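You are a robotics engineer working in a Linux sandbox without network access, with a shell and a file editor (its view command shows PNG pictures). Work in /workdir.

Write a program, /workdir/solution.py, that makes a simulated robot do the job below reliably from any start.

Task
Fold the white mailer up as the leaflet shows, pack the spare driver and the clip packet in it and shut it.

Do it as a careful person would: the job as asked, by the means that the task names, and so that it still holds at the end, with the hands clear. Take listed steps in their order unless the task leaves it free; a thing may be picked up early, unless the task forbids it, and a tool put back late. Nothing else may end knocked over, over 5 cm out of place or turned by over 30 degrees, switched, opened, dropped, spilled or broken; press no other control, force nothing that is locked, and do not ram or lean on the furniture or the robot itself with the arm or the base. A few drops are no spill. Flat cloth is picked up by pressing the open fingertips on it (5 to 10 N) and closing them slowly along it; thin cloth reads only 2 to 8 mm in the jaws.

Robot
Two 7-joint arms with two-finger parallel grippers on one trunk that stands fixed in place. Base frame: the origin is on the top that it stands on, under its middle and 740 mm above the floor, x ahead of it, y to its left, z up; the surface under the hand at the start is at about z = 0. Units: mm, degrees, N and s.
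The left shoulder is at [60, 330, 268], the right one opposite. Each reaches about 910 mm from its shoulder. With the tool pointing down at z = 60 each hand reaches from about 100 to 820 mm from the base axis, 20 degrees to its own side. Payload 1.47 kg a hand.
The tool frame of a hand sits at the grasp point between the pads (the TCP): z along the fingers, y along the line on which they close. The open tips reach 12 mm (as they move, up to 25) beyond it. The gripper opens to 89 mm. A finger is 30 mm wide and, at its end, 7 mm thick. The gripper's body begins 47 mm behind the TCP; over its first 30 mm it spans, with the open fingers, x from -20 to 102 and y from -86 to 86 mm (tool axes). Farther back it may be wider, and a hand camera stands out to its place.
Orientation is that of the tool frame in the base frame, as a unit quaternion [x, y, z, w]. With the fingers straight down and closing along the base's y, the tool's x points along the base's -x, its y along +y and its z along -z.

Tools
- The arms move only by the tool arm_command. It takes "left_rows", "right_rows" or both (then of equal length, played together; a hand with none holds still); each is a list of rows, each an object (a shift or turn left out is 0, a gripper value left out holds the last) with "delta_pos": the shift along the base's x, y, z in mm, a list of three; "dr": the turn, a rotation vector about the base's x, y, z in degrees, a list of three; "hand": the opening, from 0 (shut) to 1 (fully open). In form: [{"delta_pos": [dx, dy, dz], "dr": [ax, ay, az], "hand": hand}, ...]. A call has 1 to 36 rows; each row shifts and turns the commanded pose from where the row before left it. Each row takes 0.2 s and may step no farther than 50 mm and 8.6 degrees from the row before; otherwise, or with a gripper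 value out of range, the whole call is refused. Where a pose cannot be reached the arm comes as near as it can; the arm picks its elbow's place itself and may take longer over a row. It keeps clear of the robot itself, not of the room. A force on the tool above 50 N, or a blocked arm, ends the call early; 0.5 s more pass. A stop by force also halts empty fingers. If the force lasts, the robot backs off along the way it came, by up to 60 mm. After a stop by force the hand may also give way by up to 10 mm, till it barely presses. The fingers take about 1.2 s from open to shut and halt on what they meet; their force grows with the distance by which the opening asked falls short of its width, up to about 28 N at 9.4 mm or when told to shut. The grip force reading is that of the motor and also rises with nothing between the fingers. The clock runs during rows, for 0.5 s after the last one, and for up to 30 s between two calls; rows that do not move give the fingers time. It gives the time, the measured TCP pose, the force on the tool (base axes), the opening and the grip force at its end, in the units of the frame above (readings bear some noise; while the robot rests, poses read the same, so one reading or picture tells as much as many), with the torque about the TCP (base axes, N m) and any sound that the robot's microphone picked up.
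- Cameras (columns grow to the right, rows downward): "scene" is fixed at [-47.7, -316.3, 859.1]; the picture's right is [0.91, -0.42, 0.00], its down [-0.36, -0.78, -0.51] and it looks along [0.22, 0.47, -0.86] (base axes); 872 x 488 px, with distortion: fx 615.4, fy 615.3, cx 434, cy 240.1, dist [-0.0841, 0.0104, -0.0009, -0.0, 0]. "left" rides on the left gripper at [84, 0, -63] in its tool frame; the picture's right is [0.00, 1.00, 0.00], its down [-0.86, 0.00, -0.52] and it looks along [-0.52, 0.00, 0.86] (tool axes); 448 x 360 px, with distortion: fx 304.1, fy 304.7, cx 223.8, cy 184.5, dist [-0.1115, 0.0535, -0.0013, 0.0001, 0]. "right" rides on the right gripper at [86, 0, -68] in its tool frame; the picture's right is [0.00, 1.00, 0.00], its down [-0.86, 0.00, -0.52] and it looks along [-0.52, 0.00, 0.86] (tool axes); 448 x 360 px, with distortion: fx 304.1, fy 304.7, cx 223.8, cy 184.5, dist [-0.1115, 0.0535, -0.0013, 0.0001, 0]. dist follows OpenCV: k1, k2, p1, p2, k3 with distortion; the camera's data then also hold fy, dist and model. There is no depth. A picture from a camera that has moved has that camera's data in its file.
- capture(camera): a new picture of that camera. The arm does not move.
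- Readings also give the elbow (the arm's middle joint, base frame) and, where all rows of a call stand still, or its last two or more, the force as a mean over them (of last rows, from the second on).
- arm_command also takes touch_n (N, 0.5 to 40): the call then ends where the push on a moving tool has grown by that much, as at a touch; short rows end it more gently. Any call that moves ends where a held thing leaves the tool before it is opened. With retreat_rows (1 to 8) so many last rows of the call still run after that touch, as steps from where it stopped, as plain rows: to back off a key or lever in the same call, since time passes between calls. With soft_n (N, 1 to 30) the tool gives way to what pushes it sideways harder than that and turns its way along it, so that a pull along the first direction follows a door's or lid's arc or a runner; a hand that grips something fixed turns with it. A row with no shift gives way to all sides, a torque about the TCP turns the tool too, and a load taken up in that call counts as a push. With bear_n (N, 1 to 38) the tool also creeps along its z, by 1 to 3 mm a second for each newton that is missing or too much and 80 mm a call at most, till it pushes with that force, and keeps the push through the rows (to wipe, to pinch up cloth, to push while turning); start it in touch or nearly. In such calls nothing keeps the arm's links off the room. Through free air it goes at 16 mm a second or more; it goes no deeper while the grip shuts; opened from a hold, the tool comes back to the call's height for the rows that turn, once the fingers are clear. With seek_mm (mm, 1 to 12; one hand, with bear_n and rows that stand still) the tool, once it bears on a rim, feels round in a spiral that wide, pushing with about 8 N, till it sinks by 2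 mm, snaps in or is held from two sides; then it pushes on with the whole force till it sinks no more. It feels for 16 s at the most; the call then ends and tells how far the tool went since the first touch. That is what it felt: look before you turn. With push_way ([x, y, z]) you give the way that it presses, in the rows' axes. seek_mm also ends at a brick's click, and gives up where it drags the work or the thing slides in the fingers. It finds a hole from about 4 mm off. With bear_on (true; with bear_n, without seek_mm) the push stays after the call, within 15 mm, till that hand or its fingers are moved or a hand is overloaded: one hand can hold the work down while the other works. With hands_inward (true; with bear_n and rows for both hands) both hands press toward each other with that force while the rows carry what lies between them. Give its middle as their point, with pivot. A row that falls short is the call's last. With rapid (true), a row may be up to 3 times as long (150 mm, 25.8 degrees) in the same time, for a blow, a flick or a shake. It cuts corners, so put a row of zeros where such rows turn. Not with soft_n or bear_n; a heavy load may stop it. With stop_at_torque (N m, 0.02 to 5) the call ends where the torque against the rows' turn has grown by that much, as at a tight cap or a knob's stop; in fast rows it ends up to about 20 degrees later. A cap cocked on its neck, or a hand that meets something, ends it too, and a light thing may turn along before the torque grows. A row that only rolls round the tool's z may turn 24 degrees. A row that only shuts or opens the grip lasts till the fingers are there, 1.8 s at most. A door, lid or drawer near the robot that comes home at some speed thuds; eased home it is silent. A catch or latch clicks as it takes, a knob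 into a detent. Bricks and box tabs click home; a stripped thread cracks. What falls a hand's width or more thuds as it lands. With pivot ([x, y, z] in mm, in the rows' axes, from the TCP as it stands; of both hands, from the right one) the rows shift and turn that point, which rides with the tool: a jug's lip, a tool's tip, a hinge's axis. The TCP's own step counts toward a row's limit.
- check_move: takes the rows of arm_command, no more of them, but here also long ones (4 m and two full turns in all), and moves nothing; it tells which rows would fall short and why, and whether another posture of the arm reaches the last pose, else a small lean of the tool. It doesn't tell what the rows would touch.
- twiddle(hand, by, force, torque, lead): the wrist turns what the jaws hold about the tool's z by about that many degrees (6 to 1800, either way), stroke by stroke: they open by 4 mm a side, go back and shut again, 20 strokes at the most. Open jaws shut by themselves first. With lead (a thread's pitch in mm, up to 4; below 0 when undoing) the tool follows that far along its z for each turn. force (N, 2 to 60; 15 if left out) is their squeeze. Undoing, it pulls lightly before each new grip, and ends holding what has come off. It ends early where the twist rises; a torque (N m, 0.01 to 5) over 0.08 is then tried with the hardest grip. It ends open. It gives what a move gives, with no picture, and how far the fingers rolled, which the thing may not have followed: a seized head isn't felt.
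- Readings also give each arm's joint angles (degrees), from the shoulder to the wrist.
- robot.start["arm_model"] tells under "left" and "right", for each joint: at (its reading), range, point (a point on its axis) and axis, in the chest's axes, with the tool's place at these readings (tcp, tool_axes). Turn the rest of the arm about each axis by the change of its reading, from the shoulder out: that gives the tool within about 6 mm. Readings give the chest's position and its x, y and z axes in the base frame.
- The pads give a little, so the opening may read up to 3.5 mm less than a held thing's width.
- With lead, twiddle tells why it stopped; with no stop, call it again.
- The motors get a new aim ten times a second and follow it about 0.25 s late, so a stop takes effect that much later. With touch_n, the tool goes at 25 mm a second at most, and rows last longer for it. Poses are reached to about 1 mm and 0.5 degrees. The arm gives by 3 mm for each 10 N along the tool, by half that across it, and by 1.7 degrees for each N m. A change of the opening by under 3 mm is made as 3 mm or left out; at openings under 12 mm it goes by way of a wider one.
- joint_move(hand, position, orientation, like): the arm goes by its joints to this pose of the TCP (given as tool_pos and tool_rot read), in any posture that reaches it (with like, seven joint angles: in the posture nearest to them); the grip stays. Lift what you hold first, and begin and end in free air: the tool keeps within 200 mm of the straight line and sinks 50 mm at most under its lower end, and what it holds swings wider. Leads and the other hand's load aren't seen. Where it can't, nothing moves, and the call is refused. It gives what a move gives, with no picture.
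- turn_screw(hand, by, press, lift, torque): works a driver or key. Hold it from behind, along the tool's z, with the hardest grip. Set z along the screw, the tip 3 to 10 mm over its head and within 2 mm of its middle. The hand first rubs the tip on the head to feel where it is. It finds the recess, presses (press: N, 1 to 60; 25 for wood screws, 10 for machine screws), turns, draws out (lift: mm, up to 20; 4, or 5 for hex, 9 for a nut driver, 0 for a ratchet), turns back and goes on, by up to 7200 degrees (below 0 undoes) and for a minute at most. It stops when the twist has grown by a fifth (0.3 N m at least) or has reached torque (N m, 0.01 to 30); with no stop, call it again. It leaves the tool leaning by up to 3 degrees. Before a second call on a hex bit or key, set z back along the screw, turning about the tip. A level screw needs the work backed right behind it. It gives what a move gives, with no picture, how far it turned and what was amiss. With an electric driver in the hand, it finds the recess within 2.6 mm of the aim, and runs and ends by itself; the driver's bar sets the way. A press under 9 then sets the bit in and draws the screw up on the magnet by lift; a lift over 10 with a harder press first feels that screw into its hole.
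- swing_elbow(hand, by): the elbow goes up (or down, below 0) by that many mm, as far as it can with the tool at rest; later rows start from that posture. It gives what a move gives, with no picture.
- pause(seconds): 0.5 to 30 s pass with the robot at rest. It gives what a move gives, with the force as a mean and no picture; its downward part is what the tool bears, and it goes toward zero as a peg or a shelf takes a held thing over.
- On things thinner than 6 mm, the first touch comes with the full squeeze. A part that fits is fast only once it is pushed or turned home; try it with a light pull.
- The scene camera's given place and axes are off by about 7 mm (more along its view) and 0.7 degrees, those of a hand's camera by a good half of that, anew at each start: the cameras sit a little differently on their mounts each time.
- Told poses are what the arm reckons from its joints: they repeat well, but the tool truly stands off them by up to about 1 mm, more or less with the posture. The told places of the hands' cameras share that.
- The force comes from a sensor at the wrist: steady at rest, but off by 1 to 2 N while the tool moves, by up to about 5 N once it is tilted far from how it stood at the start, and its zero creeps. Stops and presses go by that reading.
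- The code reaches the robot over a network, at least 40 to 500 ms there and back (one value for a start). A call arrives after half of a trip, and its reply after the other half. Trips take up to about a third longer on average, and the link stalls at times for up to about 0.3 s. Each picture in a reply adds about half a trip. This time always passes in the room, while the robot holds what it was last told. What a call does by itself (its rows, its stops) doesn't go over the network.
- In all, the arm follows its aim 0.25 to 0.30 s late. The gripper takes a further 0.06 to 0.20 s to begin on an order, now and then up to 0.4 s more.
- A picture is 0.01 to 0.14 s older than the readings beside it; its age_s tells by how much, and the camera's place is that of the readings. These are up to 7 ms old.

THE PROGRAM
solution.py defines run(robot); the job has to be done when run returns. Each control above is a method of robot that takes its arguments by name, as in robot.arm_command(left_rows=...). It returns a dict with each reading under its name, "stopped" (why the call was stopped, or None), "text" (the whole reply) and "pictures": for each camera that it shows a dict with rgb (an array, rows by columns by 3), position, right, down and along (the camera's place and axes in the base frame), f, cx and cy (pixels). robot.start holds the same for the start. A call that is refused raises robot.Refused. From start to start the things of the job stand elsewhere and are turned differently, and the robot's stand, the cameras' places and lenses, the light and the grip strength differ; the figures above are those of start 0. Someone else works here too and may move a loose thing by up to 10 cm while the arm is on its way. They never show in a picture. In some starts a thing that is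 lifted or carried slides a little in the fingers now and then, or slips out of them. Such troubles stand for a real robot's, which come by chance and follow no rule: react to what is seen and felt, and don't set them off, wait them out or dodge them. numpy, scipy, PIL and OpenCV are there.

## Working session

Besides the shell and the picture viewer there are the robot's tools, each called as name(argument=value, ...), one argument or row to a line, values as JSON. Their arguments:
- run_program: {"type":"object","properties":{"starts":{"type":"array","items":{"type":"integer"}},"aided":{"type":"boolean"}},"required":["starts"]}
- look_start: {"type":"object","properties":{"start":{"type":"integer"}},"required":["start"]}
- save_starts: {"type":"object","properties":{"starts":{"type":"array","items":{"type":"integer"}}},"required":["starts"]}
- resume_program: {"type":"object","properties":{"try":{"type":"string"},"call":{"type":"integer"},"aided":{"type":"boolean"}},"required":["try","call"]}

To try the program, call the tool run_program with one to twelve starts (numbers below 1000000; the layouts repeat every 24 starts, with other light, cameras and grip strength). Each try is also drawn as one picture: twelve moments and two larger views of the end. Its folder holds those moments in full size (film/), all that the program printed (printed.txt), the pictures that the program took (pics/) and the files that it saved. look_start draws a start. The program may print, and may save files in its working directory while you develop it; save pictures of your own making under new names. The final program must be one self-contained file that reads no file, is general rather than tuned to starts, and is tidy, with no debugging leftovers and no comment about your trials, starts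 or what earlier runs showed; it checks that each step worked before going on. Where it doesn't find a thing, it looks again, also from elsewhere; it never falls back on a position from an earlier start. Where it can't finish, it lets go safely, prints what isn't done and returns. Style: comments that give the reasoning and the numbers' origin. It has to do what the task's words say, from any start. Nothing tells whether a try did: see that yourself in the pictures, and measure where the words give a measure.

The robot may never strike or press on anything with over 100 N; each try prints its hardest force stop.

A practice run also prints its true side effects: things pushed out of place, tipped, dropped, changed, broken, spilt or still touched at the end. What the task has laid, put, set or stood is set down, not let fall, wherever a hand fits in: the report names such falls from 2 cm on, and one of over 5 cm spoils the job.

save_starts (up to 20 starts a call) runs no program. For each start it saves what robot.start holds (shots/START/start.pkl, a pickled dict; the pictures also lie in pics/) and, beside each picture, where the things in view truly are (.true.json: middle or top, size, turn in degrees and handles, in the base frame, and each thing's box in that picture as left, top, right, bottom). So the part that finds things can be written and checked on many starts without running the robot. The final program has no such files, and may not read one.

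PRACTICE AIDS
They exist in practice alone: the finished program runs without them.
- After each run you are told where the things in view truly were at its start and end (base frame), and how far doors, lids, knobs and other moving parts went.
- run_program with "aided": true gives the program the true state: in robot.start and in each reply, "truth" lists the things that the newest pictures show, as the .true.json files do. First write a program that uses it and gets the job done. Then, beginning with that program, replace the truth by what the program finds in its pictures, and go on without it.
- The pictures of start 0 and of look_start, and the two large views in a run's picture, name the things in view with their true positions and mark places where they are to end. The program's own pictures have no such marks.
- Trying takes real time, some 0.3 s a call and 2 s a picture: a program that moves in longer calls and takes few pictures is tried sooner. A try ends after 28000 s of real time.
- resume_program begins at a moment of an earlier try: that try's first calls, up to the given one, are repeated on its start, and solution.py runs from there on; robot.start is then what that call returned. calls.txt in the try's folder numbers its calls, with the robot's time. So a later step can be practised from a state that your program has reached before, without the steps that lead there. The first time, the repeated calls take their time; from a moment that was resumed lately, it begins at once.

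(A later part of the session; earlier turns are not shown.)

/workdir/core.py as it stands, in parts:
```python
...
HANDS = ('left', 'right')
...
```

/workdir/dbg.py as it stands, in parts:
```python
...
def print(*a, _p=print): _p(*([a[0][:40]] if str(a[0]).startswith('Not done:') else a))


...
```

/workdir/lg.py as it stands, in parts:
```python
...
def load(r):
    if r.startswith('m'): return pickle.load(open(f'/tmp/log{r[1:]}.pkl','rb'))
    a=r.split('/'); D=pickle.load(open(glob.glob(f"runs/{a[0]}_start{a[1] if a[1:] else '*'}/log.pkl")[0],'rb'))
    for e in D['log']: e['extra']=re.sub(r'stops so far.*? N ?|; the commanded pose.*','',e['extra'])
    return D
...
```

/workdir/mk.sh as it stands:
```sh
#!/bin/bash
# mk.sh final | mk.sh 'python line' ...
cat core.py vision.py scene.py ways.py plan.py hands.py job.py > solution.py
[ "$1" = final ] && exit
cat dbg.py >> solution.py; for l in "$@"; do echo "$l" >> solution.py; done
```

run_program(
  starts=[97,104,105,108,116,117,134,138],
  aided=true,
)

```text
start 97: the program ran to its end; ended at 950 s after 479 calls; force stops 0; side effects: none; picture: runs/054_start97/film.png
truly, at the start (base frame, mm): white mailer middle [65.0, -166.0, 2.0], turned -73.0 degrees; spare driver middle [215.0, 92.0, 11.0], turned -110.0 degrees; white mailer inside top [69.0, -165.0, 3.0], turned -73.0 degrees; clip packet middle [149.0, -590.0, 9.0], turned 127.0 degrees; white mailer tuck flap middle [290.0, -98.0, 2.0], turned to -0.0 degrees (shut 90.0, open 0.0); leaflet middle [499.0, -290.0, 133.0], turned -94.0 degrees; white mailer lid middle [218.0, -120.0, 2.0], turned to -0.0 degrees (shut 90.0, open 0.0); white mailer left lid wing middle [190.0, -29.0, 2.0], turned to 0.0 degrees (shut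 90.0, open 0.0); white mailer right lid wing middle [245.0, -211.0, 2.0], turned to 0.0 degrees (shut 90.0, open 0.0); white mailer back wall middle [142.0, -143.0, 2.0], turned to -0.0 degrees (shut 90.0, open 0.0); white mailer left back ear middle [111.0, -46.0, 2.0], turned to 0.0 degrees (shut 90.0, open 0.0); white mailer right back ear middle [170.0, -240.0, 2.0], turned to 0.0 degrees (shut 90.0, open 0.0)
truly, at the end (base frame, mm): leaflet middle [499.0, -290.0, 133.0], turned -94.0 degrees
truly, parts that move: white mailer tuck flap turns from 90 (shut) to 0 (open) degrees: -0 at the start, -33.9 to 114.9 on the way, 88.1 at the end; white mailer lid turns from 90 (shut) to 0 (open) degrees: -0 at the start, -13.9 to 91.5 on the way, 91.5 at the end; white mailer left lid wing turns from 90 (shut) to 0 (open) degrees: 0 at the start, -1.4 to 172 on the way, 101.5 at the end; white mailer right lid wing turns from 90 (shut) to 0 (open) degrees: 0 at the start, -1.4 to 172 on the way, 96.8 at the end; white mailer back wall turns from 90 (shut) to 0 (open) degrees: -0 at the start, -0 to 136.5 on the way, 91.2 at the end; white mailer left back ear turns from 90 (shut) to 0 (open) degrees: 0 at the start, -2.7 to 152.5 on the way, 89.4 at the end; white mailer right back ear turns from 90 (shut) to 0 (open) degrees: 0 at the start, -1.3 to 150.2 on the way, 89.4 at the end; white mailer right inner wall turns from 90 (shut) to 0 (open) degrees: -0 at the start, -0 to 118.7 on the way, 90.3 at the end
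The mailer is packed and shut.
end #479 950s (301 -19 -89) bw=91 fw=89 lbe=89 lfe=89 liw=88 llw=102 low=90 lwt=91 l=92 rbe=89 rfe=89 riw=90 rlw=97 row=90 rwt=89 tf=88 1494

start 104: the program ran to its end; ended at 1036 s after 473 calls; force stops 0; side effects: none; picture: runs/054_start104/film.png
truly, at the start (base frame, mm): white mailer middle [110.0, -185.0, 2.0], turned -27.0 degrees; spare driver middle [273.0, 117.0, 11.0], turned -140.0 degrees; white mailer inside top [112.0, -182.0, 3.0], turned -27.0 degrees; clip packet middle [181.0, -511.0, 9.0], turned -83.0 degrees; leaflet middle [509.0, -15.0, 133.0], turned -89.0 degrees; white mailer right lid wing middle [267.0, -87.0, 2.0], turned to 0.0 degrees (shut 90.0, open 0.0); white mailer tuck flap middle [217.0, 24.0, 2.0], turned to -0.0 degrees (shut 90.0, open 0.0); white mailer right back ear middle [237.0, -161.0, 2.0], turned to 0.0 degrees (shut 90.0, open 0.0); white mailer lid middle [183.0, -43.0, 2.0], turned to -0.0 degrees (shut 90.0, open 0.0); white mailer right inner wall middle [274.0, -269.0, 2.0], turned to -0.0 degrees (shut 90.0, open 0.0); white mailer right wall top middle [244.0, -253.0, 2.0], turned to -0.0 degrees (shut 90.0, open 0.0); white mailer back wall middle [147.0, -114.0, 2.0], turned to -0.0 degrees (shut 90.0, open 0.0); white mailer right outer wall middle [213.0, -238.0, 2.0], turned to -0.0 degrees (shut 90.0, open 0.0); white mailer left lid wing middle [98.0, -1.0, 2.0], turned to 0.0 degrees (shut 90.0, open 0.0)
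truly, at the end (base frame, mm): 
truly, parts that move: white mailer right lid wing turns from 90 (shut) to 0 (open) degrees: 0 at the start, -1.4 to 172 on the way, 101.7 at the end; white mailer tuck flap turns from 90 (shut) to 0 (open) degrees: -0 at the start, -32.4 to 113.6 on the way, 88.1 at the end; white mailer right back ear turns from 90 (shut) to 0 (open) degrees: 0 at the start, -1.4 to 153 on the way, 89.4 at the end; white mailer lid turns from 90 (shut) to 0 (open) degrees: -0 at the start, -13.4 to 91.5 on the way, 91.5 at the end; white mailer right inner wall turns from 90 (shut) to 0 (open) degrees: -0 at the start, -0.1 to 126.1 on the way, 91.4 at the end; white mailer right wall top turns from 90 (shut) to 0 (open) degrees: -0 at the start, -0.1 to 94.6 on the way, 87.6 at the end; white mailer back wall turns from 90 (shut) to 0 (open) degrees: -0 at the start, -0 to 135.9 on the way, 91.2 at the end; white mailer right outer wall turns from 90 (shut) to 0 (open) degrees: -0 at the start, -0.1 to 90.4 on the way, 89.6 at the end
The mailer is packed and shut.
end #473 1035s (299 -20 -89) bw=91 fw=89 lbe=89 lfe=89 liw=89 llw=97 low=90 lwt=90 l=92 rbe=89 rfe=90 riw=91 rlw=102 row=90 rwt=88 tf=88 1556

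start 105: the program ran to its end; ended at 1112 s after 513 calls; force stops 0; side effects: none; picture: runs/054_start105/film.png
truly, at the start (base frame, mm): white mailer middle [102.0, 154.0, 2.0], turned -122.0 degrees; spare driver middle [197.0, 433.0, 11.0], turned 169.0 degrees; white mailer inside top [105.0, 151.0, 3.0], turned -122.0 degrees; clip packet middle [236.0, -105.0, 9.0], turned 168.0 degrees; leaflet middle [481.0, 115.0, 133.0], turned -83.0 degrees; white mailer tuck flap middle [300.0, 28.0, 2.0], turned to -0.0 degrees (shut 90.0, open 0.0); white mailer left lid wing middle [287.0, 149.0, 2.0], turned to 0.0 degrees (shut 90.0, open 0.0); white mailer lid middle [237.0, 68.0, 2.0], turned to -0.0 degrees (shut 90.0, open 0.0); white mailer left back ear middle [223.0, 197.0, 2.0], turned to 0.0 degrees (shut 90.0, open 0.0); white mailer back wall middle [170.0, 110.0, 2.0], turned to -0.0 degrees (shut 90.0, open 0.0); white mailer right lid wing middle [186.0, -12.0, 2.0], turned to 0.0 degrees (shut 90.0, open 0.0); white mailer left outer wall middle [163.0, 251.0, 2.0], turned to -0.0 degrees (shut 90.0, open 0.0); white mailer left wall top middle [182.0, 280.0, 2.0], turned to -0.0 degrees (shut 90.0, open 0.0); white mailer left inner wall middle [200.0, 309.0, 2.0], turned to -0.0 degrees (shut 90.0, open 0.0); white mailer right back ear middle [115.0, 26.0, 2.0], turned to 0.0 degrees (shut 90.0, open 0.0)
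truly, at the end (base frame, mm): white mailer middle [301.0, 19.0, 2.0], turned -92.0 degrees; spare driver middle [305.0, 51.0, 14.0], turned -3.0 degrees; white mailer inside top [305.0, 18.0, 3.0], turned -92.0 degrees; clip packet middle [305.0, -10.0, 12.0], turned -2.0 degrees
truly, parts that move: white mailer tuck flap turns from 90 (shut) to 0 (open) degrees: -0 at the start, -33.3 to 115.5 on the way, 88.1 at the end; white mailer left lid wing turns from 90 (shut) to 0 (open) degrees: 0 at the start, -1.4 to 172 on the way, 98.7 at the end; white mailer lid turns from 90 (shut) to 0 (open) degrees: -0 at the start, -13.7 to 91.5 on the way, 91.5 at the end; white mailer left back ear turns from 90 (shut) to 0 (open) degrees: 0 at the start, -2.3 to 152.1 on the way, 89.4 at the end; white mailer back wall turns from 90 (shut) to 0 (open) degrees: -0 at the start, -0.1 to 136.3 on the way, 91.2 at the end; white mailer right lid wing turns from 90 (shut) to 0 (open) degrees: 0 at the start, -1.4 to 172 on the way, 97.2 at the end; white mailer left outer wall turns from 90 (shut) to 0 (open) degrees: -0 at the start, -5.9 to 90.4 on the way, 89.6 at the end; white mailer left wall top turns from 90 (shut) to 0 (open) degrees: -0 at the start, -0.7 to 94.5 on the way, 85.4 at the end
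1 #54 110s (102 154 -122)
Could not draw the blank out: stopped (right hand): the held thing left the tool; the commanded pose is now the measured one.
The mailer is packed and shut.
end #513 1111s (301 19 -92) bw=91 fw=89 lbe=89 lfe=89 liw=94 llw=99 low=90 lwt=85 l=92 rbe=89 rfe=89 riw=89 rlw=97 row=90 rwt=90 tf=88 1625

start 108: the program ran to its end; ended at 989 s after 490 calls; force stops 0; side effects: none; picture: runs/054_start108/film.png
truly, at the start (base frame, mm): white mailer middle [83.0, 175.0, 2.0], turned -114.0 degrees; spare driver middle [211.0, 572.0, 11.0], turned -9.0 degrees; white mailer inside top [86.0, 173.0, 3.0], turned -114.0 degrees; clip packet middle [160.0, -185.0, 9.0], turned -13.0 degrees; leaflet middle [488.0, 310.0, 133.0], turned -75.0 degrees; white mailer tuck flap middle [298.0, 81.0, 2.0], turned to -0.0 degrees (shut 90.0, open 0.0); white mailer left inner wall middle [156.0, 344.0, 2.0], turned to -0.0 degrees (shut 90.0, open 0.0); white mailer lid middle [229.0, 111.0, 2.0], turned to -0.0 degrees (shut 90.0, open 0.0); white mailer left lid wing middle [266.0, 199.0, 2.0], turned to 0.0 degrees (shut 90.0, open 0.0); white mailer left wall top middle [143.0, 312.0, 2.0], turned to -0.0 degrees (shut 90.0, open 0.0); white mailer right lid wing middle [191.0, 25.0, 2.0], turned to 0.0 degrees (shut 90.0, open 0.0); white mailer left back ear middle [196.0, 236.0, 2.0], turned to 0.0 degrees (shut 90.0, open 0.0); white mailer left outer wall middle [129.0, 280.0, 2.0], turned to -0.0 degrees (shut 90.0, open 0.0); white mailer back wall middle [157.0, 143.0, 2.0], turned to -0.0 degrees (shut 90.0, open 0.0); white mailer right back ear middle [115.0, 51.0, 2.0], turned to 0.0 degrees (shut 90.0, open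 0.0)
truly, at the end (base frame, mm): white mailer middle [303.0, 19.0, 2.0], turned -91.0 degrees; spare driver middle [306.0, 53.0, 14.0], turned 177.0 degrees; white mailer inside top [307.0, 19.0, 3.0], turned -91.0 degrees; clip packet middle [304.0, -9.0, 12.0], turned 179.0 degrees; leaflet middle [488.0, 310.0, 133.0], turned -75.0 degrees
truly, parts that move: white mailer tuck flap turns from 90 (shut) to 0 (open) degrees: -0 at the start, -33.7 to 115.4 on the way, 88.1 at the end; white mailer left inner wall turns from 90 (shut) to 0 (open) degrees: -0 at the start, -0 to 106 on the way, 93.8 at the end; white mailer lid turns from 90 (shut) to 0 (open) degrees: -0 at the start, -13.8 to 91.5 on the way, 91.5 at the end; white mailer left lid wing turns from 90 (shut) to 0 (open) degrees: 0 at the start, -1.4 to 172 on the way, 99.4 at the end; white mailer left wall top turns from 90 (shut) to 0 (open) degrees: -0 at the start, -0.2 to 94.5 on the way, 85.4 at the end; white mailer right lid wing turns from 90 (shut) to 0 (open) degrees: 0 at the start, -1.5 to 172 on the way, 97.4 at the end; white mailer left back ear turns from 90 (shut) to 0 (open) degrees: 0 at the start, -2.2 to 152.3 on the way, 89.4 at the end; white mailer left outer wall turns from 90 (shut) to 0 (open) degrees: -0 at the start, -0.8 to 90.4 on the way, 89.6 at the end
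The mailer is packed and shut.
end #490 989s (303 19 -91) bw=91 fw=89 lbe=89 lfe=89 liw=94 llw=99 low=90 lwt=85 l=92 rbe=89 rfe=89 riw=89 rlw=97 row=90 rwt=90 tf=88 1498

start 116: the program ran to its end; ended at 972 s after 519 calls; force stops 0; side effects: none; picture: runs/054_start116/film.png
truly, at the start (base frame, mm): white mailer middle [52.0, -164.0, 2.0], turned -118.0 degrees; spare driver middle [144.0, 97.0, 11.0], turned -56.0 degrees; white mailer inside top [55.0, -166.0, 3.0], turned -118.0 degrees; clip packet middle [194.0, -480.0, 9.0], turned 120.0 degrees; leaflet middle [495.0, -171.0, 133.0], turned -92.0 degrees; white mailer left lid wing middle [237.0, -154.0, 2.0], turned to 0.0 degrees (shut 90.0, open 0.0); white mailer left back ear middle [169.0, -111.0, 2.0], turned to 0.0 degrees (shut 90.0, open 0.0); white mailer tuck flap middle [259.0, -273.0, 2.0], turned to -0.0 degrees (shut 90.0, open 0.0); white mailer left inner wall middle [137.0, -1.0, 2.0], turned to -0.0 degrees (shut 90.0, open 0.0); white mailer lid middle [193.0, -238.0, 2.0], turned to -0.0 degrees (shut 90.0, open 0.0); white mailer left wall top middle [121.0, -31.0, 2.0], turned to -0.0 degrees (shut 90.0, open 0.0); white mailer left outer wall middle [105.0, -62.0, 2.0], turned to -0.0 degrees (shut 90.0, open 0.0); white mailer back wall middle [123.0, -201.0, 2.0], turned to -0.0 degrees (shut 90.0, open 0.0)
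truly, at the end (base frame, mm): 
truly, parts that move: white mailer left lid wing turns from 90 (shut) to 0 (open) degrees: 0 at the start, -1.4 to 172 on the way, 95.7 at the end; white mailer left back ear turns from 90 (shut) to 0 (open) degrees: 0 at the start, -1.3 to 151.6 on the way, 89.4 at the end; white mailer tuck flap turns from 90 (shut) to 0 (open) degrees: -0 at the start, -33.4 to 117.9 on the way, 88.1 at the end; white mailer left inner wall turns from 90 (shut) to 0 (open) degrees: -0 at the start, -0 to 128.4 on the way, 89.5 at the end; white mailer lid turns from 90 (shut) to 0 (open) degrees: -0 at the start, -13.5 to 91.5 on the way, 91.5 at the end; white mailer left wall top turns from 90 (shut) to 0 (open) degrees: -0 at the start, -3.4 to 94.1 on the way, 89.8 at the end; white mailer left outer wall turns from 90 (shut) to 0 (open) degrees: -0 at the start, -0.1 to 90.5 on the way, 89.6 at the end; white mailer back wall turns from 90 (shut) to 0 (open) degrees: -0 at the start, -0.1 to 136.2 on the way, 91.2 at the end
1 #32 58s (52 -164 -118)
Could not draw the blank out: the spare driver has been moved.
The mailer is packed and shut.
end #519 972s (301 -19 -89) bw=91 fw=89 lbe=89 lfe=89 liw=90 llw=96 low=90 lwt=90 l=92 rbe=89 rfe=89 riw=91 rlw=95 row=90 rwt=88 tf=88 1486

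start 117: the program ran to its end; ended at 1105 s after 565 calls; force stops 0; side effects: none; picture: runs/054_start117/film.png
truly, at the start (base frame, mm): white mailer middle [136.0, 177.0, 2.0], turned -37.0 degrees; spare driver middle [139.0, 619.0, 11.0], turned -29.0 degrees; white mailer inside top [139.0, 180.0, 3.0], turned -37.0 degrees; clip packet middle [276.0, -118.0, 9.0], turned 162.0 degrees; leaflet middle [503.0, 223.0, 133.0], turned -83.0 degrees; white mailer right inner wall middle [283.0, 66.0, 2.0], turned to -0.0 degrees (shut 90.0, open 0.0); white mailer right wall top middle [256.0, 87.0, 2.0], turned to -0.0 degrees (shut 90.0, open 0.0); white mailer right outer wall middle [228.0, 108.0, 2.0], turned to -0.0 degrees (shut 90.0, open 0.0); white mailer right back ear middle [265.0, 179.0, 2.0], turned to 0.0 degrees (shut 90.0, open 0.0); white mailer right front ear middle [169.0, 53.0, 2.0], turned to -0.0 degrees (shut 90.0, open 0.0); white mailer right lid wing middle [308.0, 247.0, 2.0], turned to 0.0 degrees (shut 90.0, open 0.0); white mailer back wall middle [185.0, 242.0, 2.0], turned to -0.0 degrees (shut 90.0, open 0.0); white mailer lid middle [233.0, 304.0, 2.0], turned to -0.0 degrees (shut 90.0, open 0.0); white mailer front wall middle [88.0, 113.0, 2.0], turned to 0.0 degrees (shut 90.0, open 0.0)
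truly, at the end (base frame, mm): white mailer middle [301.0, 20.0, 2.0], turned -92.0 degrees; spare driver middle [303.0, 53.0, 14.0], turned 177.0 degrees; white mailer inside top [305.0, 20.0, 3.0], turned -92.0 degrees; clip packet middle [303.0, -8.0, 12.0], turned -3.0 degrees; leaflet middle [503.0, 223.0, 133.0], turned -83.0 degrees
truly, parts that move: white mailer right inner wall turns from 90 (shut) to 0 (open) degrees: -0 at the start, -0 to 126.9 on the way, 88.8 at the end; white mailer right wall top turns from 90 (shut) to 0 (open) degrees: -0 at the start, -2.2 to 94.5 on the way, 90.6 at the end; white mailer right outer wall turns from 90 (shut) to 0 (open) degrees: -0 at the start, -7.6 to 90.5 on the way, 89.6 at the end; white mailer right back ear turns from 90 (shut) to 0 (open) degrees: 0 at the start, -2.4 to 153.1 on the way, 89.4 at the end; white mailer right front ear turns from 90 (shut) to 0 (open) degrees: -0 at the start, -2.6 to 158.8 on the way, 89.4 at the end; white mailer right lid wing turns from 90 (shut) to 0 (open) degrees: 0 at the start, -1.3 to 172 on the way, 96.2 at the end; white mailer back wall turns from 90 (shut) to 0 (open) degrees: -0 at the start, -0.2 to 136.3 on the way, 91.2 at the end; white mailer lid turns from 90 (shut) to 0 (open) degrees: -0 at the start, -13.7 to 91.5 on the way, 91.5 at the end
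1 #170 317s (143 -1 -90) riw=36 rwt=4 tf=50
Could not draw the blank out: the blank does not come to its place.
The mailer is packed and shut.
end #565 1104s (301 20 -92) bw=91 fw=89 lbe=89 lfe=89 liw=91 llw=97 low=90 lwt=88 l=92 rbe=89 rfe=89 riw=89 rlw=96 row=90 rwt=91 tf=88 1749

start 134: the program ran to its end; ended at 1234 s after 589 calls; force stops 0; side effects: none; picture: runs/054_start134/film.png
truly, at the start (base frame, mm): white mailer middle [3.0, 166.0, 2.0], turned -112.0 degrees; spare driver middle [162.0, 438.0, 11.0], turned 154.0 degrees; white mailer inside top [7.0, 165.0, 3.0], turned -112.0 degrees; clip packet middle [10.0, -179.0, 9.0], turned 3.0 degrees; leaflet middle [412.0, 272.0, 133.0], turned -77.0 degrees; white mailer tuck flap middle [221.0, 79.0, 2.0], turned to -0.0 degrees (shut 90.0, open 0.0)
truly, at the end (base frame, mm): white mailer middle [300.0, -2.0, 2.0], turned -83.0 degrees; spare driver middle [299.0, 33.0, 14.0], turned 4.0 degrees; white mailer inside top [304.0, -2.0, 3.0], turned -83.0 degrees; clip packet middle [308.0, -27.0, 12.0], turned -173.0 degrees; leaflet middle [412.0, 272.0, 133.0], turned -77.0 degrees
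truly, parts that move: white mailer tuck flap turns from 90 (shut) to 0 (open) degrees: -0 at the start, -34.2 to 115.2 on the way, 88.1 at the end; white mailer right lid wing turns from 90 (shut) to 0 (open) degrees: 0 at the start, -1.4 to 172 on the way, 101.7 at the end; white mailer lid turns from 90 (shut) to 0 (open) degrees: -0 at the start, -13.4 to 91.5 on the way, 91.5 at the end; white mailer back wall turns from 90 (shut) to 0 (open) degrees: -0 at the start, -0 to 136.5 on the way, 91.2 at the end; white mailer right back ear turns from 90 (shut) to 0 (open) degrees: 0 at the start, -1.3 to 152 on the way, 89.4 at the end; white mailer left lid wing turns from 90 (shut) to 0 (open) degrees: 0 at the start, -1.4 to 172 on the way, 97.2 at the end; white mailer left back ear turns from 90 (shut) to 0 (open) degrees: 0 at the start, -2.7 to 146.9 on the way, 89.4 at the end; white mailer right outer wall turns from 90 (shut) to 0 (open) degrees: -0 at the start, -0.1 to 90.4 on the way, 89.6 at the end
6 #348 744s (452 -180 -61) bw=86 fw=91 lbe=89 lfe=89 liw=70 low=89 lwt=40 rbe=88 rfe=88 tf=4
Could not roll the first side wall in: the tab of the side wall did not click home.
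The mailer is packed and shut.
end #589 1233s (300 -2 -83) bw=91 liw=98 llw=97 lwt=81 l=92 riw=90 rlw=102 row=90 rwt=90 tf=88 2149

start 138: the program ran to its end; ended at 1038 s after 524 calls; force stops 0; side effects: none; picture: runs/054_start138/film.png
truly, at the start (base frame, mm): white mailer middle [21.0, 174.0, 2.0], turned -107.0 degrees; spare driver middle [150.0, 465.0, 11.0], turned 75.0 degrees; white mailer inside top [25.0, 173.0, 3.0], turned -107.0 degrees; clip packet middle [187.0, -109.0, 9.0], turned 120.0 degrees; leaflet middle [425.0, 259.0, 133.0], turned -92.0 degrees; white mailer tuck flap middle [246.0, 107.0, 2.0], turned to -0.0 degrees (shut 90.0, open 0.0); white mailer lid middle [174.0, 129.0, 2.0], turned to -0.0 degrees (shut 90.0, open 0.0); white mailer right lid wing middle [146.0, 38.0, 2.0], turned to 0.0 degrees (shut 90.0, open 0.0); white mailer left lid wing middle [201.0, 220.0, 2.0], turned to 0.0 degrees (shut 90.0, open 0.0); white mailer back wall middle [98.0, 151.0, 2.0], turned to -0.0 degrees (shut 90.0, open 0.0); white mailer left back ear middle [126.0, 249.0, 2.0], turned to 0.0 degrees (shut 90.0, open 0.0)
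truly, at the end (base frame, mm): white mailer middle [256.0, -4.0, 2.0], turned -82.0 degrees; spare driver middle [256.0, 29.0, 14.0], turned -174.0 degrees; white mailer inside top [259.0, -3.0, 3.0], turned -82.0 degrees; clip packet middle [264.0, -31.0, 12.0], turned -173.0 degrees; leaflet middle [426.0, 260.0, 133.0], turned -91.0 degrees
truly, parts that move: white mailer tuck flap turns from 90 (shut) to 0 (open) degrees: -0 at the start, -34.3 to 114.8 on the way, 88.1 at the end; white mailer lid turns from 90 (shut) to 0 (open) degrees: -0 at the start, -13.4 to 91.5 on the way, 91.5 at the end; white mailer right lid wing turns from 90 (shut) to 0 (open) degrees: 0 at the start, -1.5 to 172 on the way, 101.4 at the end; white mailer left lid wing turns from 90 (shut) to 0 (open) degrees: 0 at the start, -1.4 to 172 on the way, 95.9 at the end; white mailer back wall turns from 90 (shut) to 0 (open) degrees: -0 at the start, -0 to 136.6 on the way, 91.2 at the end; white mailer left back ear turns from 90 (shut) to 0 (open) degrees: 0 at the start, -2.8 to 151.2 on the way, 89.4 at the end; white mailer left inner wall turns from 90 (shut) to 0 (open) degrees: -0 at the start, -0 to 126.7 on the way, 92.6 at the end; white mailer right inner wall turns from 90 (shut) to 0 (open) degrees: -0 at the start, -0 to 127.4 on the way, 89.1 at the end
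The mailer is packed and shut.
end #524 1038s (256 -4 -82) bw=91 fw=89 lbe=89 lfe=90 liw=93 llw=96 low=90 lwt=87 l=92 rbe=89 rfe=89 riw=89 rlw=101 row=90 rwt=90 tf=88 1637
```

```bash
cd /workdir && export OMP_NUM_THREADS=1 OPENBLAS_NUM_THREADS=1 && mkdir -p old/v4 && cp core.py vision.py scene.py ways.py plan.py hands.py job.py dbg.py old/v4/; R="054/97 054/104 054/105 054/108 054/116 054/117 054/134 054/138"; python3 lat.py $R 2>&1 | cut -c1-150 | head -20; cat > /tmp/a.py <<'E'
from lg import *
for r in sys.argv[1:]:
    D=load(r); L=D['log']; o=[]
    for h in HANDS:
        o.append(h[0]+' rim '+' '.join('%.0f'%L[m[1]-1]['truth'][h+' wall top'] for m in D['marks'][6:]))
        I=[i for i,e in enumerate(L) if e['truth'].get(h+' lid wing',0)>160 and 'time' in e['r']]
        o.append('wing %s %.1fs->%.0f'%([round(L[i]['truth'][h+' lid wing']) for i in range(I[0]-1,I[-1]+1)],L[I[-1]]['r']['time']-L[I[0]]['r']['time'],L[-1]['truth'][h+' lid wing']))
    print(r,*o,sep=' | ')
E
PYTHONPATH=$PYTHONPATH:. python3 /tmp/a.py $R; python3 lg.py 054/117 40:172 | grep 'wm=' | cut -c1-150 | head -30
```

```text
054/97 277 r fw 88.7 bw 86.1 t 0 hand 82 20 28 hold -80 1 18 0 0 5 | 61/117 61/119 61/119 95/86 click 6/12 f16 sink
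054/97 331 l fw 89.1 bw 88.4 t 0 hand -78 22 32 hold 81 -10 37 0 0 1 | 43/128 54/123 60/120 95/86 click 6/12 f16 sink
054/104 272 r fw 88.9 bw 85.6 t 0 hand 77 23 31 hold -80 2 19 2 1 4 | 46/126 55/123 60/120 95/86 click 6/11 f17 sink
054/104 326 l fw 89.6 bw 88.5 t 0 hand -77 23 31 hold 80 -9 37 -3 0 0 | 47/126 54/123 60/120 95/86 click 6/11 f18 sink
054/105 312 l fw 89.8 bw 85.8 t 0 hand -78 23 30 hold 80 3 19 -1 1 4 | 48/125 58/122 60/119 94/86 click 6/11 f19 sink
054/105 365 r fw 90.2 bw 88.5 t 0 hand 78 22 31 hold -81 -7 37 1 -1 0 | 46/127 56/123 60/119 94/86 click 7/12 f23 sink
054/108 272 l fw 88.8 bw 86.1 t 0 hand -74 22 36 hold 81 2 19 0 0 6 | 94/68 94/68 94/69 90/91 click 26/31 f28 sink
054/108 343 r fw 89.1 bw 88.5 t 0 hand 78 23 32 hold -80 -5 37 -1 0 0 | 45/127 52/124 60/120 94/86 click 7/12 f23 sink
054/116 329 r fw 88.4 bw 85.4 t 0 hand 78 22 32 hold -81 1 19 1 0 6 | 44/127 55/123 60/119 95/86 click 6/12 f18 sink
054/116 372 l fw 89.0 bw 88.3 t 0 hand -77 20 30 hold 81 -11 37 1 0 0 | 42/128 52/124 58/121 94/86 click 6/11 f18 sink
054/117 368 l fw 89.5 bw 86.5 t 0 hand -76 24 32 hold 81 2 18 -4 0 5 | 47/126 54/123 60/120 95/86 click 6/11 f18 sink
054/117 419 r fw 89.9 bw 88.5 t 0 hand 77 23 32 hold -80 -6 37 0 0 0 | 45/127 51/125 59/120 94/86 click 6/11 f17 sink
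054/134 296 l fw 91.3 bw 85.5 t 0 hand -77 24 32 hold 80 3 17 -1 0 6 | 43/128 56/122 60/120 70/110 NONE
054/134 385 l fw 89.7 bw 85.9 t 0 hand -80 22 27 hold 80 3 18 0 -1 6 | 60/118 60/119 61/119 89/91 click 10/14 f30 sink
054/134 440 r fw 89.8 bw 88.5 t 0 hand 79 23 31 hold -79 -8 37 -1 0 2 | 48/125 58/121 60/119 94/86 click 6/11 f18 sink
054/138 319 l fw 89.0 bw 84.2 t 0 hand -77 22 31 hold 80 1 19 -1 1 7 | 45/127 54/123 59/120 93/87 click 6/14 f16 sink
054/138 376 r fw 89.3 bw 88.5 t 0 hand 78 23 31 hold -80 -6 37 0 -1 0 | 44/127 51/125 58/121 95/86 click 6/11 f17 sink
054/97 | l rim -0 94 94 94 93 91 91 91 | wing [160, 172, 172] 1.7s->102 | r rim 94 92 92 92 91 90 90 89 | wing [156, 172, 172] 1.7s->97
054/104 | l rim -0 94 94 94 93 91 91 90 | wing [156, 172, 172] 2.0s->97 | r rim 94 91 91 91 90 89 89 88 | wing [-1, 161, 172, 172] 7.8s->102
054/105 | l rim 93 91 91 91 90 87 87 85 | wing [-1, 163, 172, 172] 4.2s->99 | r rim 0 93 93 93 93 91 91 90 | wing [158, 172, 172] 2.0s->97
054/108 | l rim 88 87 87 87 86 86 86 85 | wing [157, 172, 172] 1.8s->99 | r rim -0 93 93 93 92 91 91 90 | wing [158, 172, 172] 1.7s->97
054/116 | l rim -1 93 93 93 92 91 90 90 | wing [-1, 161, 172, 172] 2.7s->96 | r rim 94 92 92 92 91 90 90 88 | wing [156, 172, 172] 1.7s->95
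054/117 | l rim 94 91 91 91 91 90 90 88 | wing [-1, 160, 172, 172] 3.5s->97 | r rim 2 93 93 93 93 91 91 91 | wing [-1, 162, 172, 172] 3.1s->96
054/134 | l rim 88 85 85 85 84 83 83 81 | wing [0, 161, 172, 172] 3.6s->97 | r rim -0 93 93 93 92 90 90 90 | wing [0, 163, 172, 172] 7.6s->102
054/138 | l rim 92 90 90 90 89 88 88 87 | wing [156, 172, 172] 1.6s->96 | r rim 0 94 94 94 93 91 91 90 | wing [157, 172, 172] 1.6s->101
79 fetch/draw_blank R(152 3 45)f(0 0 0)w3 wm=121 61 3 -73 1 riw=68 row=8 
80 R(196 7 45)f(0 0 0)w26 wm=116 76 2 -74 0 riw=37 rwt=4 row=1 
92 hold/push R(19 132 11)f(5 -2 16)w0 wm=117 78 2 -74 0 
118 fetch/draw_blank L(-1 207 35)f(0 0 0)w3 wm=153 -1 2 -90 0 
119 L(-1 250 35)f(0 0 0)w26 wm=140 -1 2 -90 0 l=0 tf=47 
144 fetch/draw_blank R(-1 207 35)f(0 0 1)w3 wm=154 -1 2 -90 0 
145 R(-1 250 35)f(0 0 0)w26 wm=140 -1 2 -90 0 l=0 tf=48 
169 fetch/draw_blank R(-1 207 35)f(0 0 1)w3 wm=154 -1 2 -90 0 
170 R(-1 246 35)f(0 0 0)w26 wm=143 -1 2 -90 0 l=0 tf=50 
```

```bash
cd /workdir && export OMP_NUM_THREADS=1 OPENBLAS_NUM_THREADS=1 && python3 lg.py 054/97 410:479 | grep 'lw=' | cut -c1-170 | head -20; python3 lg.py 054/108 272:304 l | cut -c1-120 | grep '=\|click'; cat > /tmp/a.py <<'E'
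from lg import *
o=[]
for r in sys.argv[1:]:
    K=[k for k in load(r)['looks'] if 'fold_side/inspect' in k['where']][0]
    o.append('%.1f/%.1f'%(K['got'][1]['front'],K['truth']['front wall']))
print(*o)
E
PYTHONPATH=$PYTHONPATH:. python3 /tmp/a.py 054/97 054/104 054/105 054/108 054/116 054/117 054/134 054/138 052/96 052/100 052/101 052/110; cat mem.py; sed -n 300,312p runs/054_start134/calls.txt | cut -c1-100; python3 lg.py 054/134 304:310 | cut -c1-140
```

```text
415 attempt/fold_wing L(-81 -9 37)f(0 1 0)w9 R(57 45 124)f(0 -1 -1)w15 rlw=156 
416 fold_wing/grip L(-81 -9 37)f(-1 -1 0)w9 R(57 49 124)f(1 0 0)w6 rlw=172 
418 attempt/fold_wing L(-81 -9 37)f(0 0 0)w9 R(131 37 120)f(0 0 0)w44 rlw=97 
441 attempt/fold_wing L(-56 46 124)f(0 0 0)w13 R(81 -9 36)f(0 1 0)w9 l=-2 llw=160 lwt=91 
442 fold_wing/grip L(-56 47 124)f(0 1 0)w7 R(81 -9 36)f(1 -1 0)w9 l=0 llw=172 
444 attempt/fold_wing L(-129 38 120)f(1 0 0)w44 R(81 -9 36)f(0 0 0)w9 llw=102 
272 attempt/fold_side L(-74 22 36)f(6 -1 13)w21 liw=68 lwt=94 lbe=89 low=89 lfe=89 
278 fold_side/latch L(-76 22 38)f(4 1 1)w17 wm=304 -19 2 -90 1 liw=86 lwt=82 
279 L(-77 22 38)f(4 1 1)w16 liw=89 lwt=80 
281 latch/sink L(-77 22 36)f(3 1 4)w16 liw=91 
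282 L(-76 22 36)f(-1 -1 13)w16 liw=93 lwt=77 
284 L(-76 22 36)f(-6 -5 30)w16 liw=94 lwt=75 
291 latch/wait L(-80 21 23)f(0 0 18)w9 wm=304 -21 2 -90 0 liw=106 
292 fold_side/latch L(-79 23 24)f(6 2 0)w9 wm=302 -20 2 -89 1 
297 L(-80 23 23)f(-2 -4 20)w9 wm=302 -22 2 -89 0 
299 L(-80 23 22)f(-4 -5 33)w10 liw=100 lwt=80 heard: click
301 L(-79 23 21)f(-3 -3 36)w10 liw=97 lwt=83 
302 latch/wait L(-80 22 21)f(-2 -2 33)w10 liw=92 lwt=89 
303 fold_side/latch L(-80 23 22)f(6 2 0)w10 wm=301 -20 3 -89 1 
304 fold_side/grip L(-82 20 23)f(1 0 0)w40 wm=303 -23 2 -90 0 
87.2/88.2 87.6/88.1 80.2/89.3 80.2/88.2 79.3/87.9 86.0/88.7 79.9/91.1 84.6/88.6 80.7/90.4 85.3/89.7 81.0/88.8 90.7/90.5
from lg import *
m=[m for m in load(sys.argv[1])['marks'] if m[0]==int(sys.argv[2])][0]
print('resume at call',m[1],file=sys.stderr); print(f'MEMORY={m[2]!r}; FIRST={m[0]}')
300 679.8 s arm_command
301 680.9 s arm_command
302 681.9 s arm_command
303 683.0 s arm_command
304 684.0 s arm_command
305 685.0 s arm_command
306 686.1 s arm_command
307 687.1 s arm_command
308 688.2 s arm_command
309 691.9 s pause
310 693.0 s arm_command
311 694.0 s arm_command
312 695.5 s arm_command
304 latch/sink L(-80 22 19)f(-7 0 23)w9 R(80 2 17)f(-1 0 5)w3 liw=114 lwt=66 
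305 L(-80 22 19)f(-9 -1 27)w9 R(80 2 17)f(0 0 5)w3 
306 L(-80 22 18)f(-8 -1 30)w9 R(80 2 17)f(0 0 5)w3 liw=112 lwt=68 
307 L(-80 22 18)f(-7 -1 33)w9 R(80 2 17)f(0 0 5)w3 
308 L(-80 22 18)f(-6 0 35)w9 R(80 2 17)f(0 0 5)w3 liw=110 lwt=70 
309 latch/wait L(-80 22 18)f(-6 0 35)w9 R(79 3 17)f(0 0 5)w3 
310 fold_side/latch L(-80 21 19)f(8 0 0)w9 R(81 4 18)f(-5 -1 8)w3 wm=451 -179 2 -61 0 
```

```bash
cd /workdir && ./mk.sh "
def run(robot):
    job = Job(robot); b = job.body; print(state())
    b.grip('right', 12); print('open', state(), TRUTH['front wall']['now'], TRUTH['back wall']['now'])
    print(job.latch('left', 7), state(), TRUTH['front wall']['now'], TRUTH['back wall']['now']); save()
"
```

```text
(no output)
```

resume_program(
  try="054_start134",
  call=310,
  aided=true,
)

```text
start 134: the program ran to its end; ended at 711 s after 13 calls; force stops 0; side effects: spares box right front ear is still touched; spares box right back ear is still touched; spares box left side is still touched; spares box left roll is still touched; spares box left inner is still touched; picture: runs/055_start134/film.png
truly, at the start (base frame, mm): white mailer middle [3.0, 166.0, 2.0], turned -112.0 degrees; spare driver middle [162.0, 438.0, 11.0], turned 154.0 degrees; white mailer inside top [7.0, 165.0, 3.0], turned -112.0 degrees; clip packet middle [10.0, -179.0, 9.0], turned 3.0 degrees; leaflet middle [412.0, 272.0, 133.0], turned -77.0 degrees; white mailer tuck flap middle [221.0, 79.0, 2.0], turned to -0.0 degrees (shut 90.0, open 0.0)
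truly, at the end (base frame, mm): white mailer middle [447.0, -173.0, 3.0], turned -61.0 degrees; spare driver middle [200.0, 539.0, 11.0], turned 180.0 degrees; clip packet middle [338.0, -372.0, 9.0], turned 84.0 degrees; white mailer right back ear middle [510.0, -231.0, 35.0], turned to 85.4 degrees (shut 90.0, open 0.0); white mailer right front ear middle [461.0, -258.0, 32.0], turned to 85.5 degrees (shut 90.0, open 0.0); white mailer right outer wall middle [502.0, -274.0, 3.0], turned to 0.3 degrees (shut 90.0, open 0.0); white mailer right wall top middle [519.0, -304.0, 3.0], turned to -0.0 degrees (shut 90.0, open 0.0); white mailer back wall middle [490.0, -149.0, 36.0], turned to 88.1 degrees (shut 90.0, open 0.0); white mailer front wall middle [404.0, -196.0, 33.0], turned to 90.9 degrees (shut 90.0, open 0.0); white mailer right inner wall middle [535.0, -334.0, 4.0], turned to -0.0 degrees (shut 90.0, open 0.0); white mailer lid middle [490.0, -149.0, 115.0], turned to 0.2 degrees (shut 90.0, open 0.0); leaflet middle [412.0, 272.0, 133.0], turned -77.0 degrees
truly, parts that move: white mailer tuck flap turns from 90 (shut) to 0 (open) degrees: -0 at the start, -34.2 to 89.6 on the way, 4.3 at the end; white mailer right lid wing turns from 90 (shut) to 0 (open) degrees: 0 at the start, -1.4 to 10 on the way, -0.1 at the end; white mailer lid turns from 90 (shut) to 0 (open) degrees: -0 at the start, -0 to 7.2 on the way, 0.2 at the end; white mailer back wall turns from 90 (shut) to 0 (open) degrees: -0 at the start, -0 to 136.5 on the way, 88.1 at the end; white mailer left lid wing turns from 90 (shut) to 0 (open) degrees: 0 at the start, -1.4 to 0.4 on the way, 0.4 at the end; white mailer left back ear turns from 90 (shut) to 0 (open) degrees: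 0 at the start, -2.7 to 146.9 on the way, 89.4 at the end; white mailer right outer wall turns from 90 (shut) to 0 (open) degrees: -0 at the start, -0.8 to 1.8 on the way, 0.3 at the end; white mailer left outer wall turns from 90 (shut) to 0 (open) degrees: -0 at the start, -4.7 to 90.5 on the way, 89.6 at the end
#0 693s (451 -179 -61) bw=86 fw=91 lbe=90 lfe=90 low=90 rfe=88
open #1 695s (450 -177 -61 t1) 91.3 85.6
True #13 710s (447 -173 -61 t2) rfe=86 90.9 88.1
```

```bash
cd /workdir && export OMP_NUM_THREADS=1 && python3 lg.py 055/134 0:20 | cut -c1-140; ./mk.sh "
def run(robot):
    job = Job(robot); b = job.body; print(state()); f = lambda t: print(t, state(), TRUTH['front wall']['now'], TRUTH['back wall']['now'], b.width('left'))
    b.go('left', b.aim['left'].shifted(UP * 3))
    b.grip('right', 14); f('open')
    b.grip('left', 16); f('open2')
    b.robot.capture(camera='scene'); b.robot.capture(camera='left')
    f(job.latch('left', 7)); save()
"
```

```text
1 grip L(-80 22 20)f(0 -1 3)w9 R(82 3 18)f(0 0 0)w12 wm=450 -177 2 -61 1 sd=200 539 11 180 0 cp=338 -372 9 84 0 low=90 lbe=90 rfe=89 lfe=90 
2 latch/grip L(-80 22 20)f(0 -1 3)w9 R(82 3 18)f(0 0 0)w12 
3 latch/sink L(-79 22 19)f(-2 -1 8)w9 R(82 3 18)f(0 0 0)w12 
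4 L(-80 22 19)f(-3 0 12)w9 R(81 4 18)f(0 0 0)w12 
5 L(-79 23 18)f(-6 1 17)w9 R(81 4 18)f(0 0 0)w12 
6 L(-80 22 18)f(-6 -2 23)w9 R(80 6 18)f(0 0 0)w12 wm=450 -179 2 -62 0 
7 L(-80 22 18)f(-7 -1 26)w9 R(80 6 18)f(0 0 0)w12 
8 L(-80 22 18)f(-8 0 30)w9 R(80 6 18)f(0 0 0)w12 
9 L(-79 21 18)f(-8 -1 35)w9 R(80 6 18)f(0 0 0)w12 
10 L(-79 21 18)f(-5 0 33)w9 R(80 6 18)f(0 0 0)w12 
11 L(-79 21 17)f(-6 -1 37)w9 R(80 6 18)f(0 0 0)w12 
12 latch/wait L(-80 22 15)f(-3 0 31)w9 R(79 6 18)f(0 0 0)w12 bw=88 heard: click
13 latch L(-80 21 17)f(0 -2 4)w9 R(87 4 18)f(0 0 0)w12 wm=447 -173 3 -61 2 rfe=86 
```

resume_program(
  try="054_start134",
  call=310,
  aided=true,
)

```text
start 134: the program ran to its end; ended at 716 s after 18 calls; force stops 0; side effects: spares box left side is still touched; spares box left roll is still touched; spares box left inner is still touched; picture: runs/056_start134/film.png
truly, at the start (base frame, mm): white mailer middle [3.0, 166.0, 2.0], turned -112.0 degrees; spare driver middle [162.0, 438.0, 11.0], turned 154.0 degrees; white mailer inside top [7.0, 165.0, 3.0], turned -112.0 degrees; clip packet middle [10.0, -179.0, 9.0], turned 3.0 degrees; leaflet middle [412.0, 272.0, 133.0], turned -77.0 degrees; white mailer tuck flap middle [221.0, 79.0, 2.0], turned to -0.0 degrees (shut 90.0, open 0.0)
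truly, at the end (base frame, mm): white mailer middle [446.0, -172.0, 3.0], turned -61.0 degrees; spare driver middle [200.0, 539.0, 11.0], turned 180.0 degrees; clip packet middle [338.0, -372.0, 9.0], turned 84.0 degrees; white mailer left outer wall middle [406.0, -99.0, 34.0], turned to 89.6 degrees (shut 90.0, open 0.0); white mailer right back ear middle [510.0, -230.0, 35.0], turned to 86.0 degrees (shut 90.0, open 0.0); white mailer right front ear middle [460.0, -258.0, 33.0], turned to 85.9 degrees (shut 90.0, open 0.0); white mailer left front ear middle [382.0, -116.0, 33.0], turned to 89.4 degrees (shut 90.0, open 0.0); white mailer right outer wall middle [501.0, -273.0, 3.0], turned to 0.1 degrees (shut 90.0, open 0.0); white mailer right wall top middle [518.0, -304.0, 4.0], turned to -0.0 degrees (shut 90.0, open 0.0); white mailer back wall middle [490.0, -149.0, 36.0], turned to 88.2 degrees (shut 90.0, open 0.0); white mailer front wall middle [402.0, -196.0, 33.0], turned to 88.4 degrees (shut 90.0, open 0.0); white mailer right inner wall middle [534.0, -334.0, 4.0], turned to -0.0 degrees (shut 90.0, open 0.0); white mailer lid middle [490.0, -148.0, 115.0], turned to 0.1 degrees (shut 90.0, open 0.0); leaflet middle [412.0, 272.0, 133.0], turned -77.0 degrees
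truly, parts that move: white mailer tuck flap turns from 90 (shut) to 0 (open) degrees: -0 at the start, -0 to 4.3 on the way, 4.3 at the end; white mailer left outer wall turns from 90 (shut) to 0 (open) degrees: 89.9 at the start, 89.6 to 90.4 on the way, 89.6 at the end; white mailer right front ear turns from 90 (shut) to 0 (open) degrees: 88.5 at the start, 85.9 to 88.5 on the way, 85.9 at the end; white mailer right back ear turns from 90 (shut) to 0 (open) degrees: 88.5 at the start, 86 to 88.5 on the way, 86 at the end; white mailer left front ear turns from 90 (shut) to 0 (open) degrees: 89.5 at the start, 89.4 to 89.9 on the way, 89.4 at the end; white mailer right outer wall turns from 90 (shut) to 0 (open) degrees: 0.8 at the start, 0.1 to 0.8 on the way, 0.1 at the end; white mailer right wall top turns from 90 (shut) to 0 (open) degrees: -0 at the start, -0 to -0 on the way, -0 at the end; white mailer back wall turns from 90 (shut) to 0 (open) degrees: 85.6 at the start, 81 to 88.2 on the way, 88.2 at the end
#0 693s (451 -179 -61) bw=86 fw=91 lfe=90 low=90 rbe=88 rfe=88 tf=4
open #2 696s (451 -176 -61 t1) 91.3 85.6 9.1
open2 #3 698s (449 -174 -61) bw=81 90.0 81.4 16.1
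True #18 715s (446 -172 -61 t1) bw=88 fw=88 rfe=86 88.4 88.2 9.4
```

```bash
cd /workdir && export OMP_NUM_THREADS=1 && python3 lg.py 056/134 0:30 | cut -c1-140
```

```text
1  L(-80 22 20)f(7 0 0)w9 R(81 4 18)f(-5 -1 7)w3 wm=451 -179 3 -61 1 sd=200 539 11 180 0 cp=338 -372 9 84 0 low=90 rfe=88 rbe=88 lfe=90 bw=8
2 grip L(-80 22 21)f(0 -1 0)w9 R(82 2 18)f(0 0 0)w14 wm=451 -176 3 -61 1 
3 L(-77 22 21)f(0 -1 0)w16 R(85 3 18)f(0 0 0)w14 wm=449 -174 2 -61 0 bw=81 
4 picture
5 picture
6 latch/grip L(-79 23 21)f(0 -1 0)w9 R(82 3 18)f(0 0 0)w14 wm=450 -176 2 -61 0 
7 latch/sink L(-80 22 21)f(-2 -1 4)w9 R(81 2 18)f(0 0 0)w14 
8 L(-80 22 21)f(-4 -1 9)w9 R(81 2 18)f(0 0 0)w14 
9 L(-80 22 20)f(-5 -1 13)w9 R(81 2 18)f(0 0 0)w14 fw=88 
10 L(-80 22 19)f(-5 -1 16)w9 R(81 2 18)f(0 0 0)w14 
11 L(-81 22 18)f(-5 0 19)w9 R(80 3 18)f(0 0 0)w14 wm=451 -178 2 -61 0 
12 L(-80 23 18)f(-7 -1 23)w9 R(81 4 18)f(0 0 0)w14 heard: click
13 L(-80 23 17)f(-7 -1 27)w9 R(81 4 18)f(0 0 0)w14 
14 L(-80 21 16)f(-8 0 31)w9 R(81 5 18)f(0 0 0)w14 
15 L(-79 21 16)f(-7 0 34)w10 R(81 5 18)f(0 0 0)w14 
16 L(-80 21 16)f(-7 -1 36)w10 R(80 6 18)f(0 0 0)w14 
17 latch/wait L(-80 21 15)f(-6 -1 34)w9 R(80 6 18)f(0 0 0)w14 bw=88 
18 latch L(-80 21 17)f(1 -2 2)w9 R(88 4 18)f(0 0 0)w14 wm=446 -172 3 -61 1 rfe=86 rbe=86 
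```

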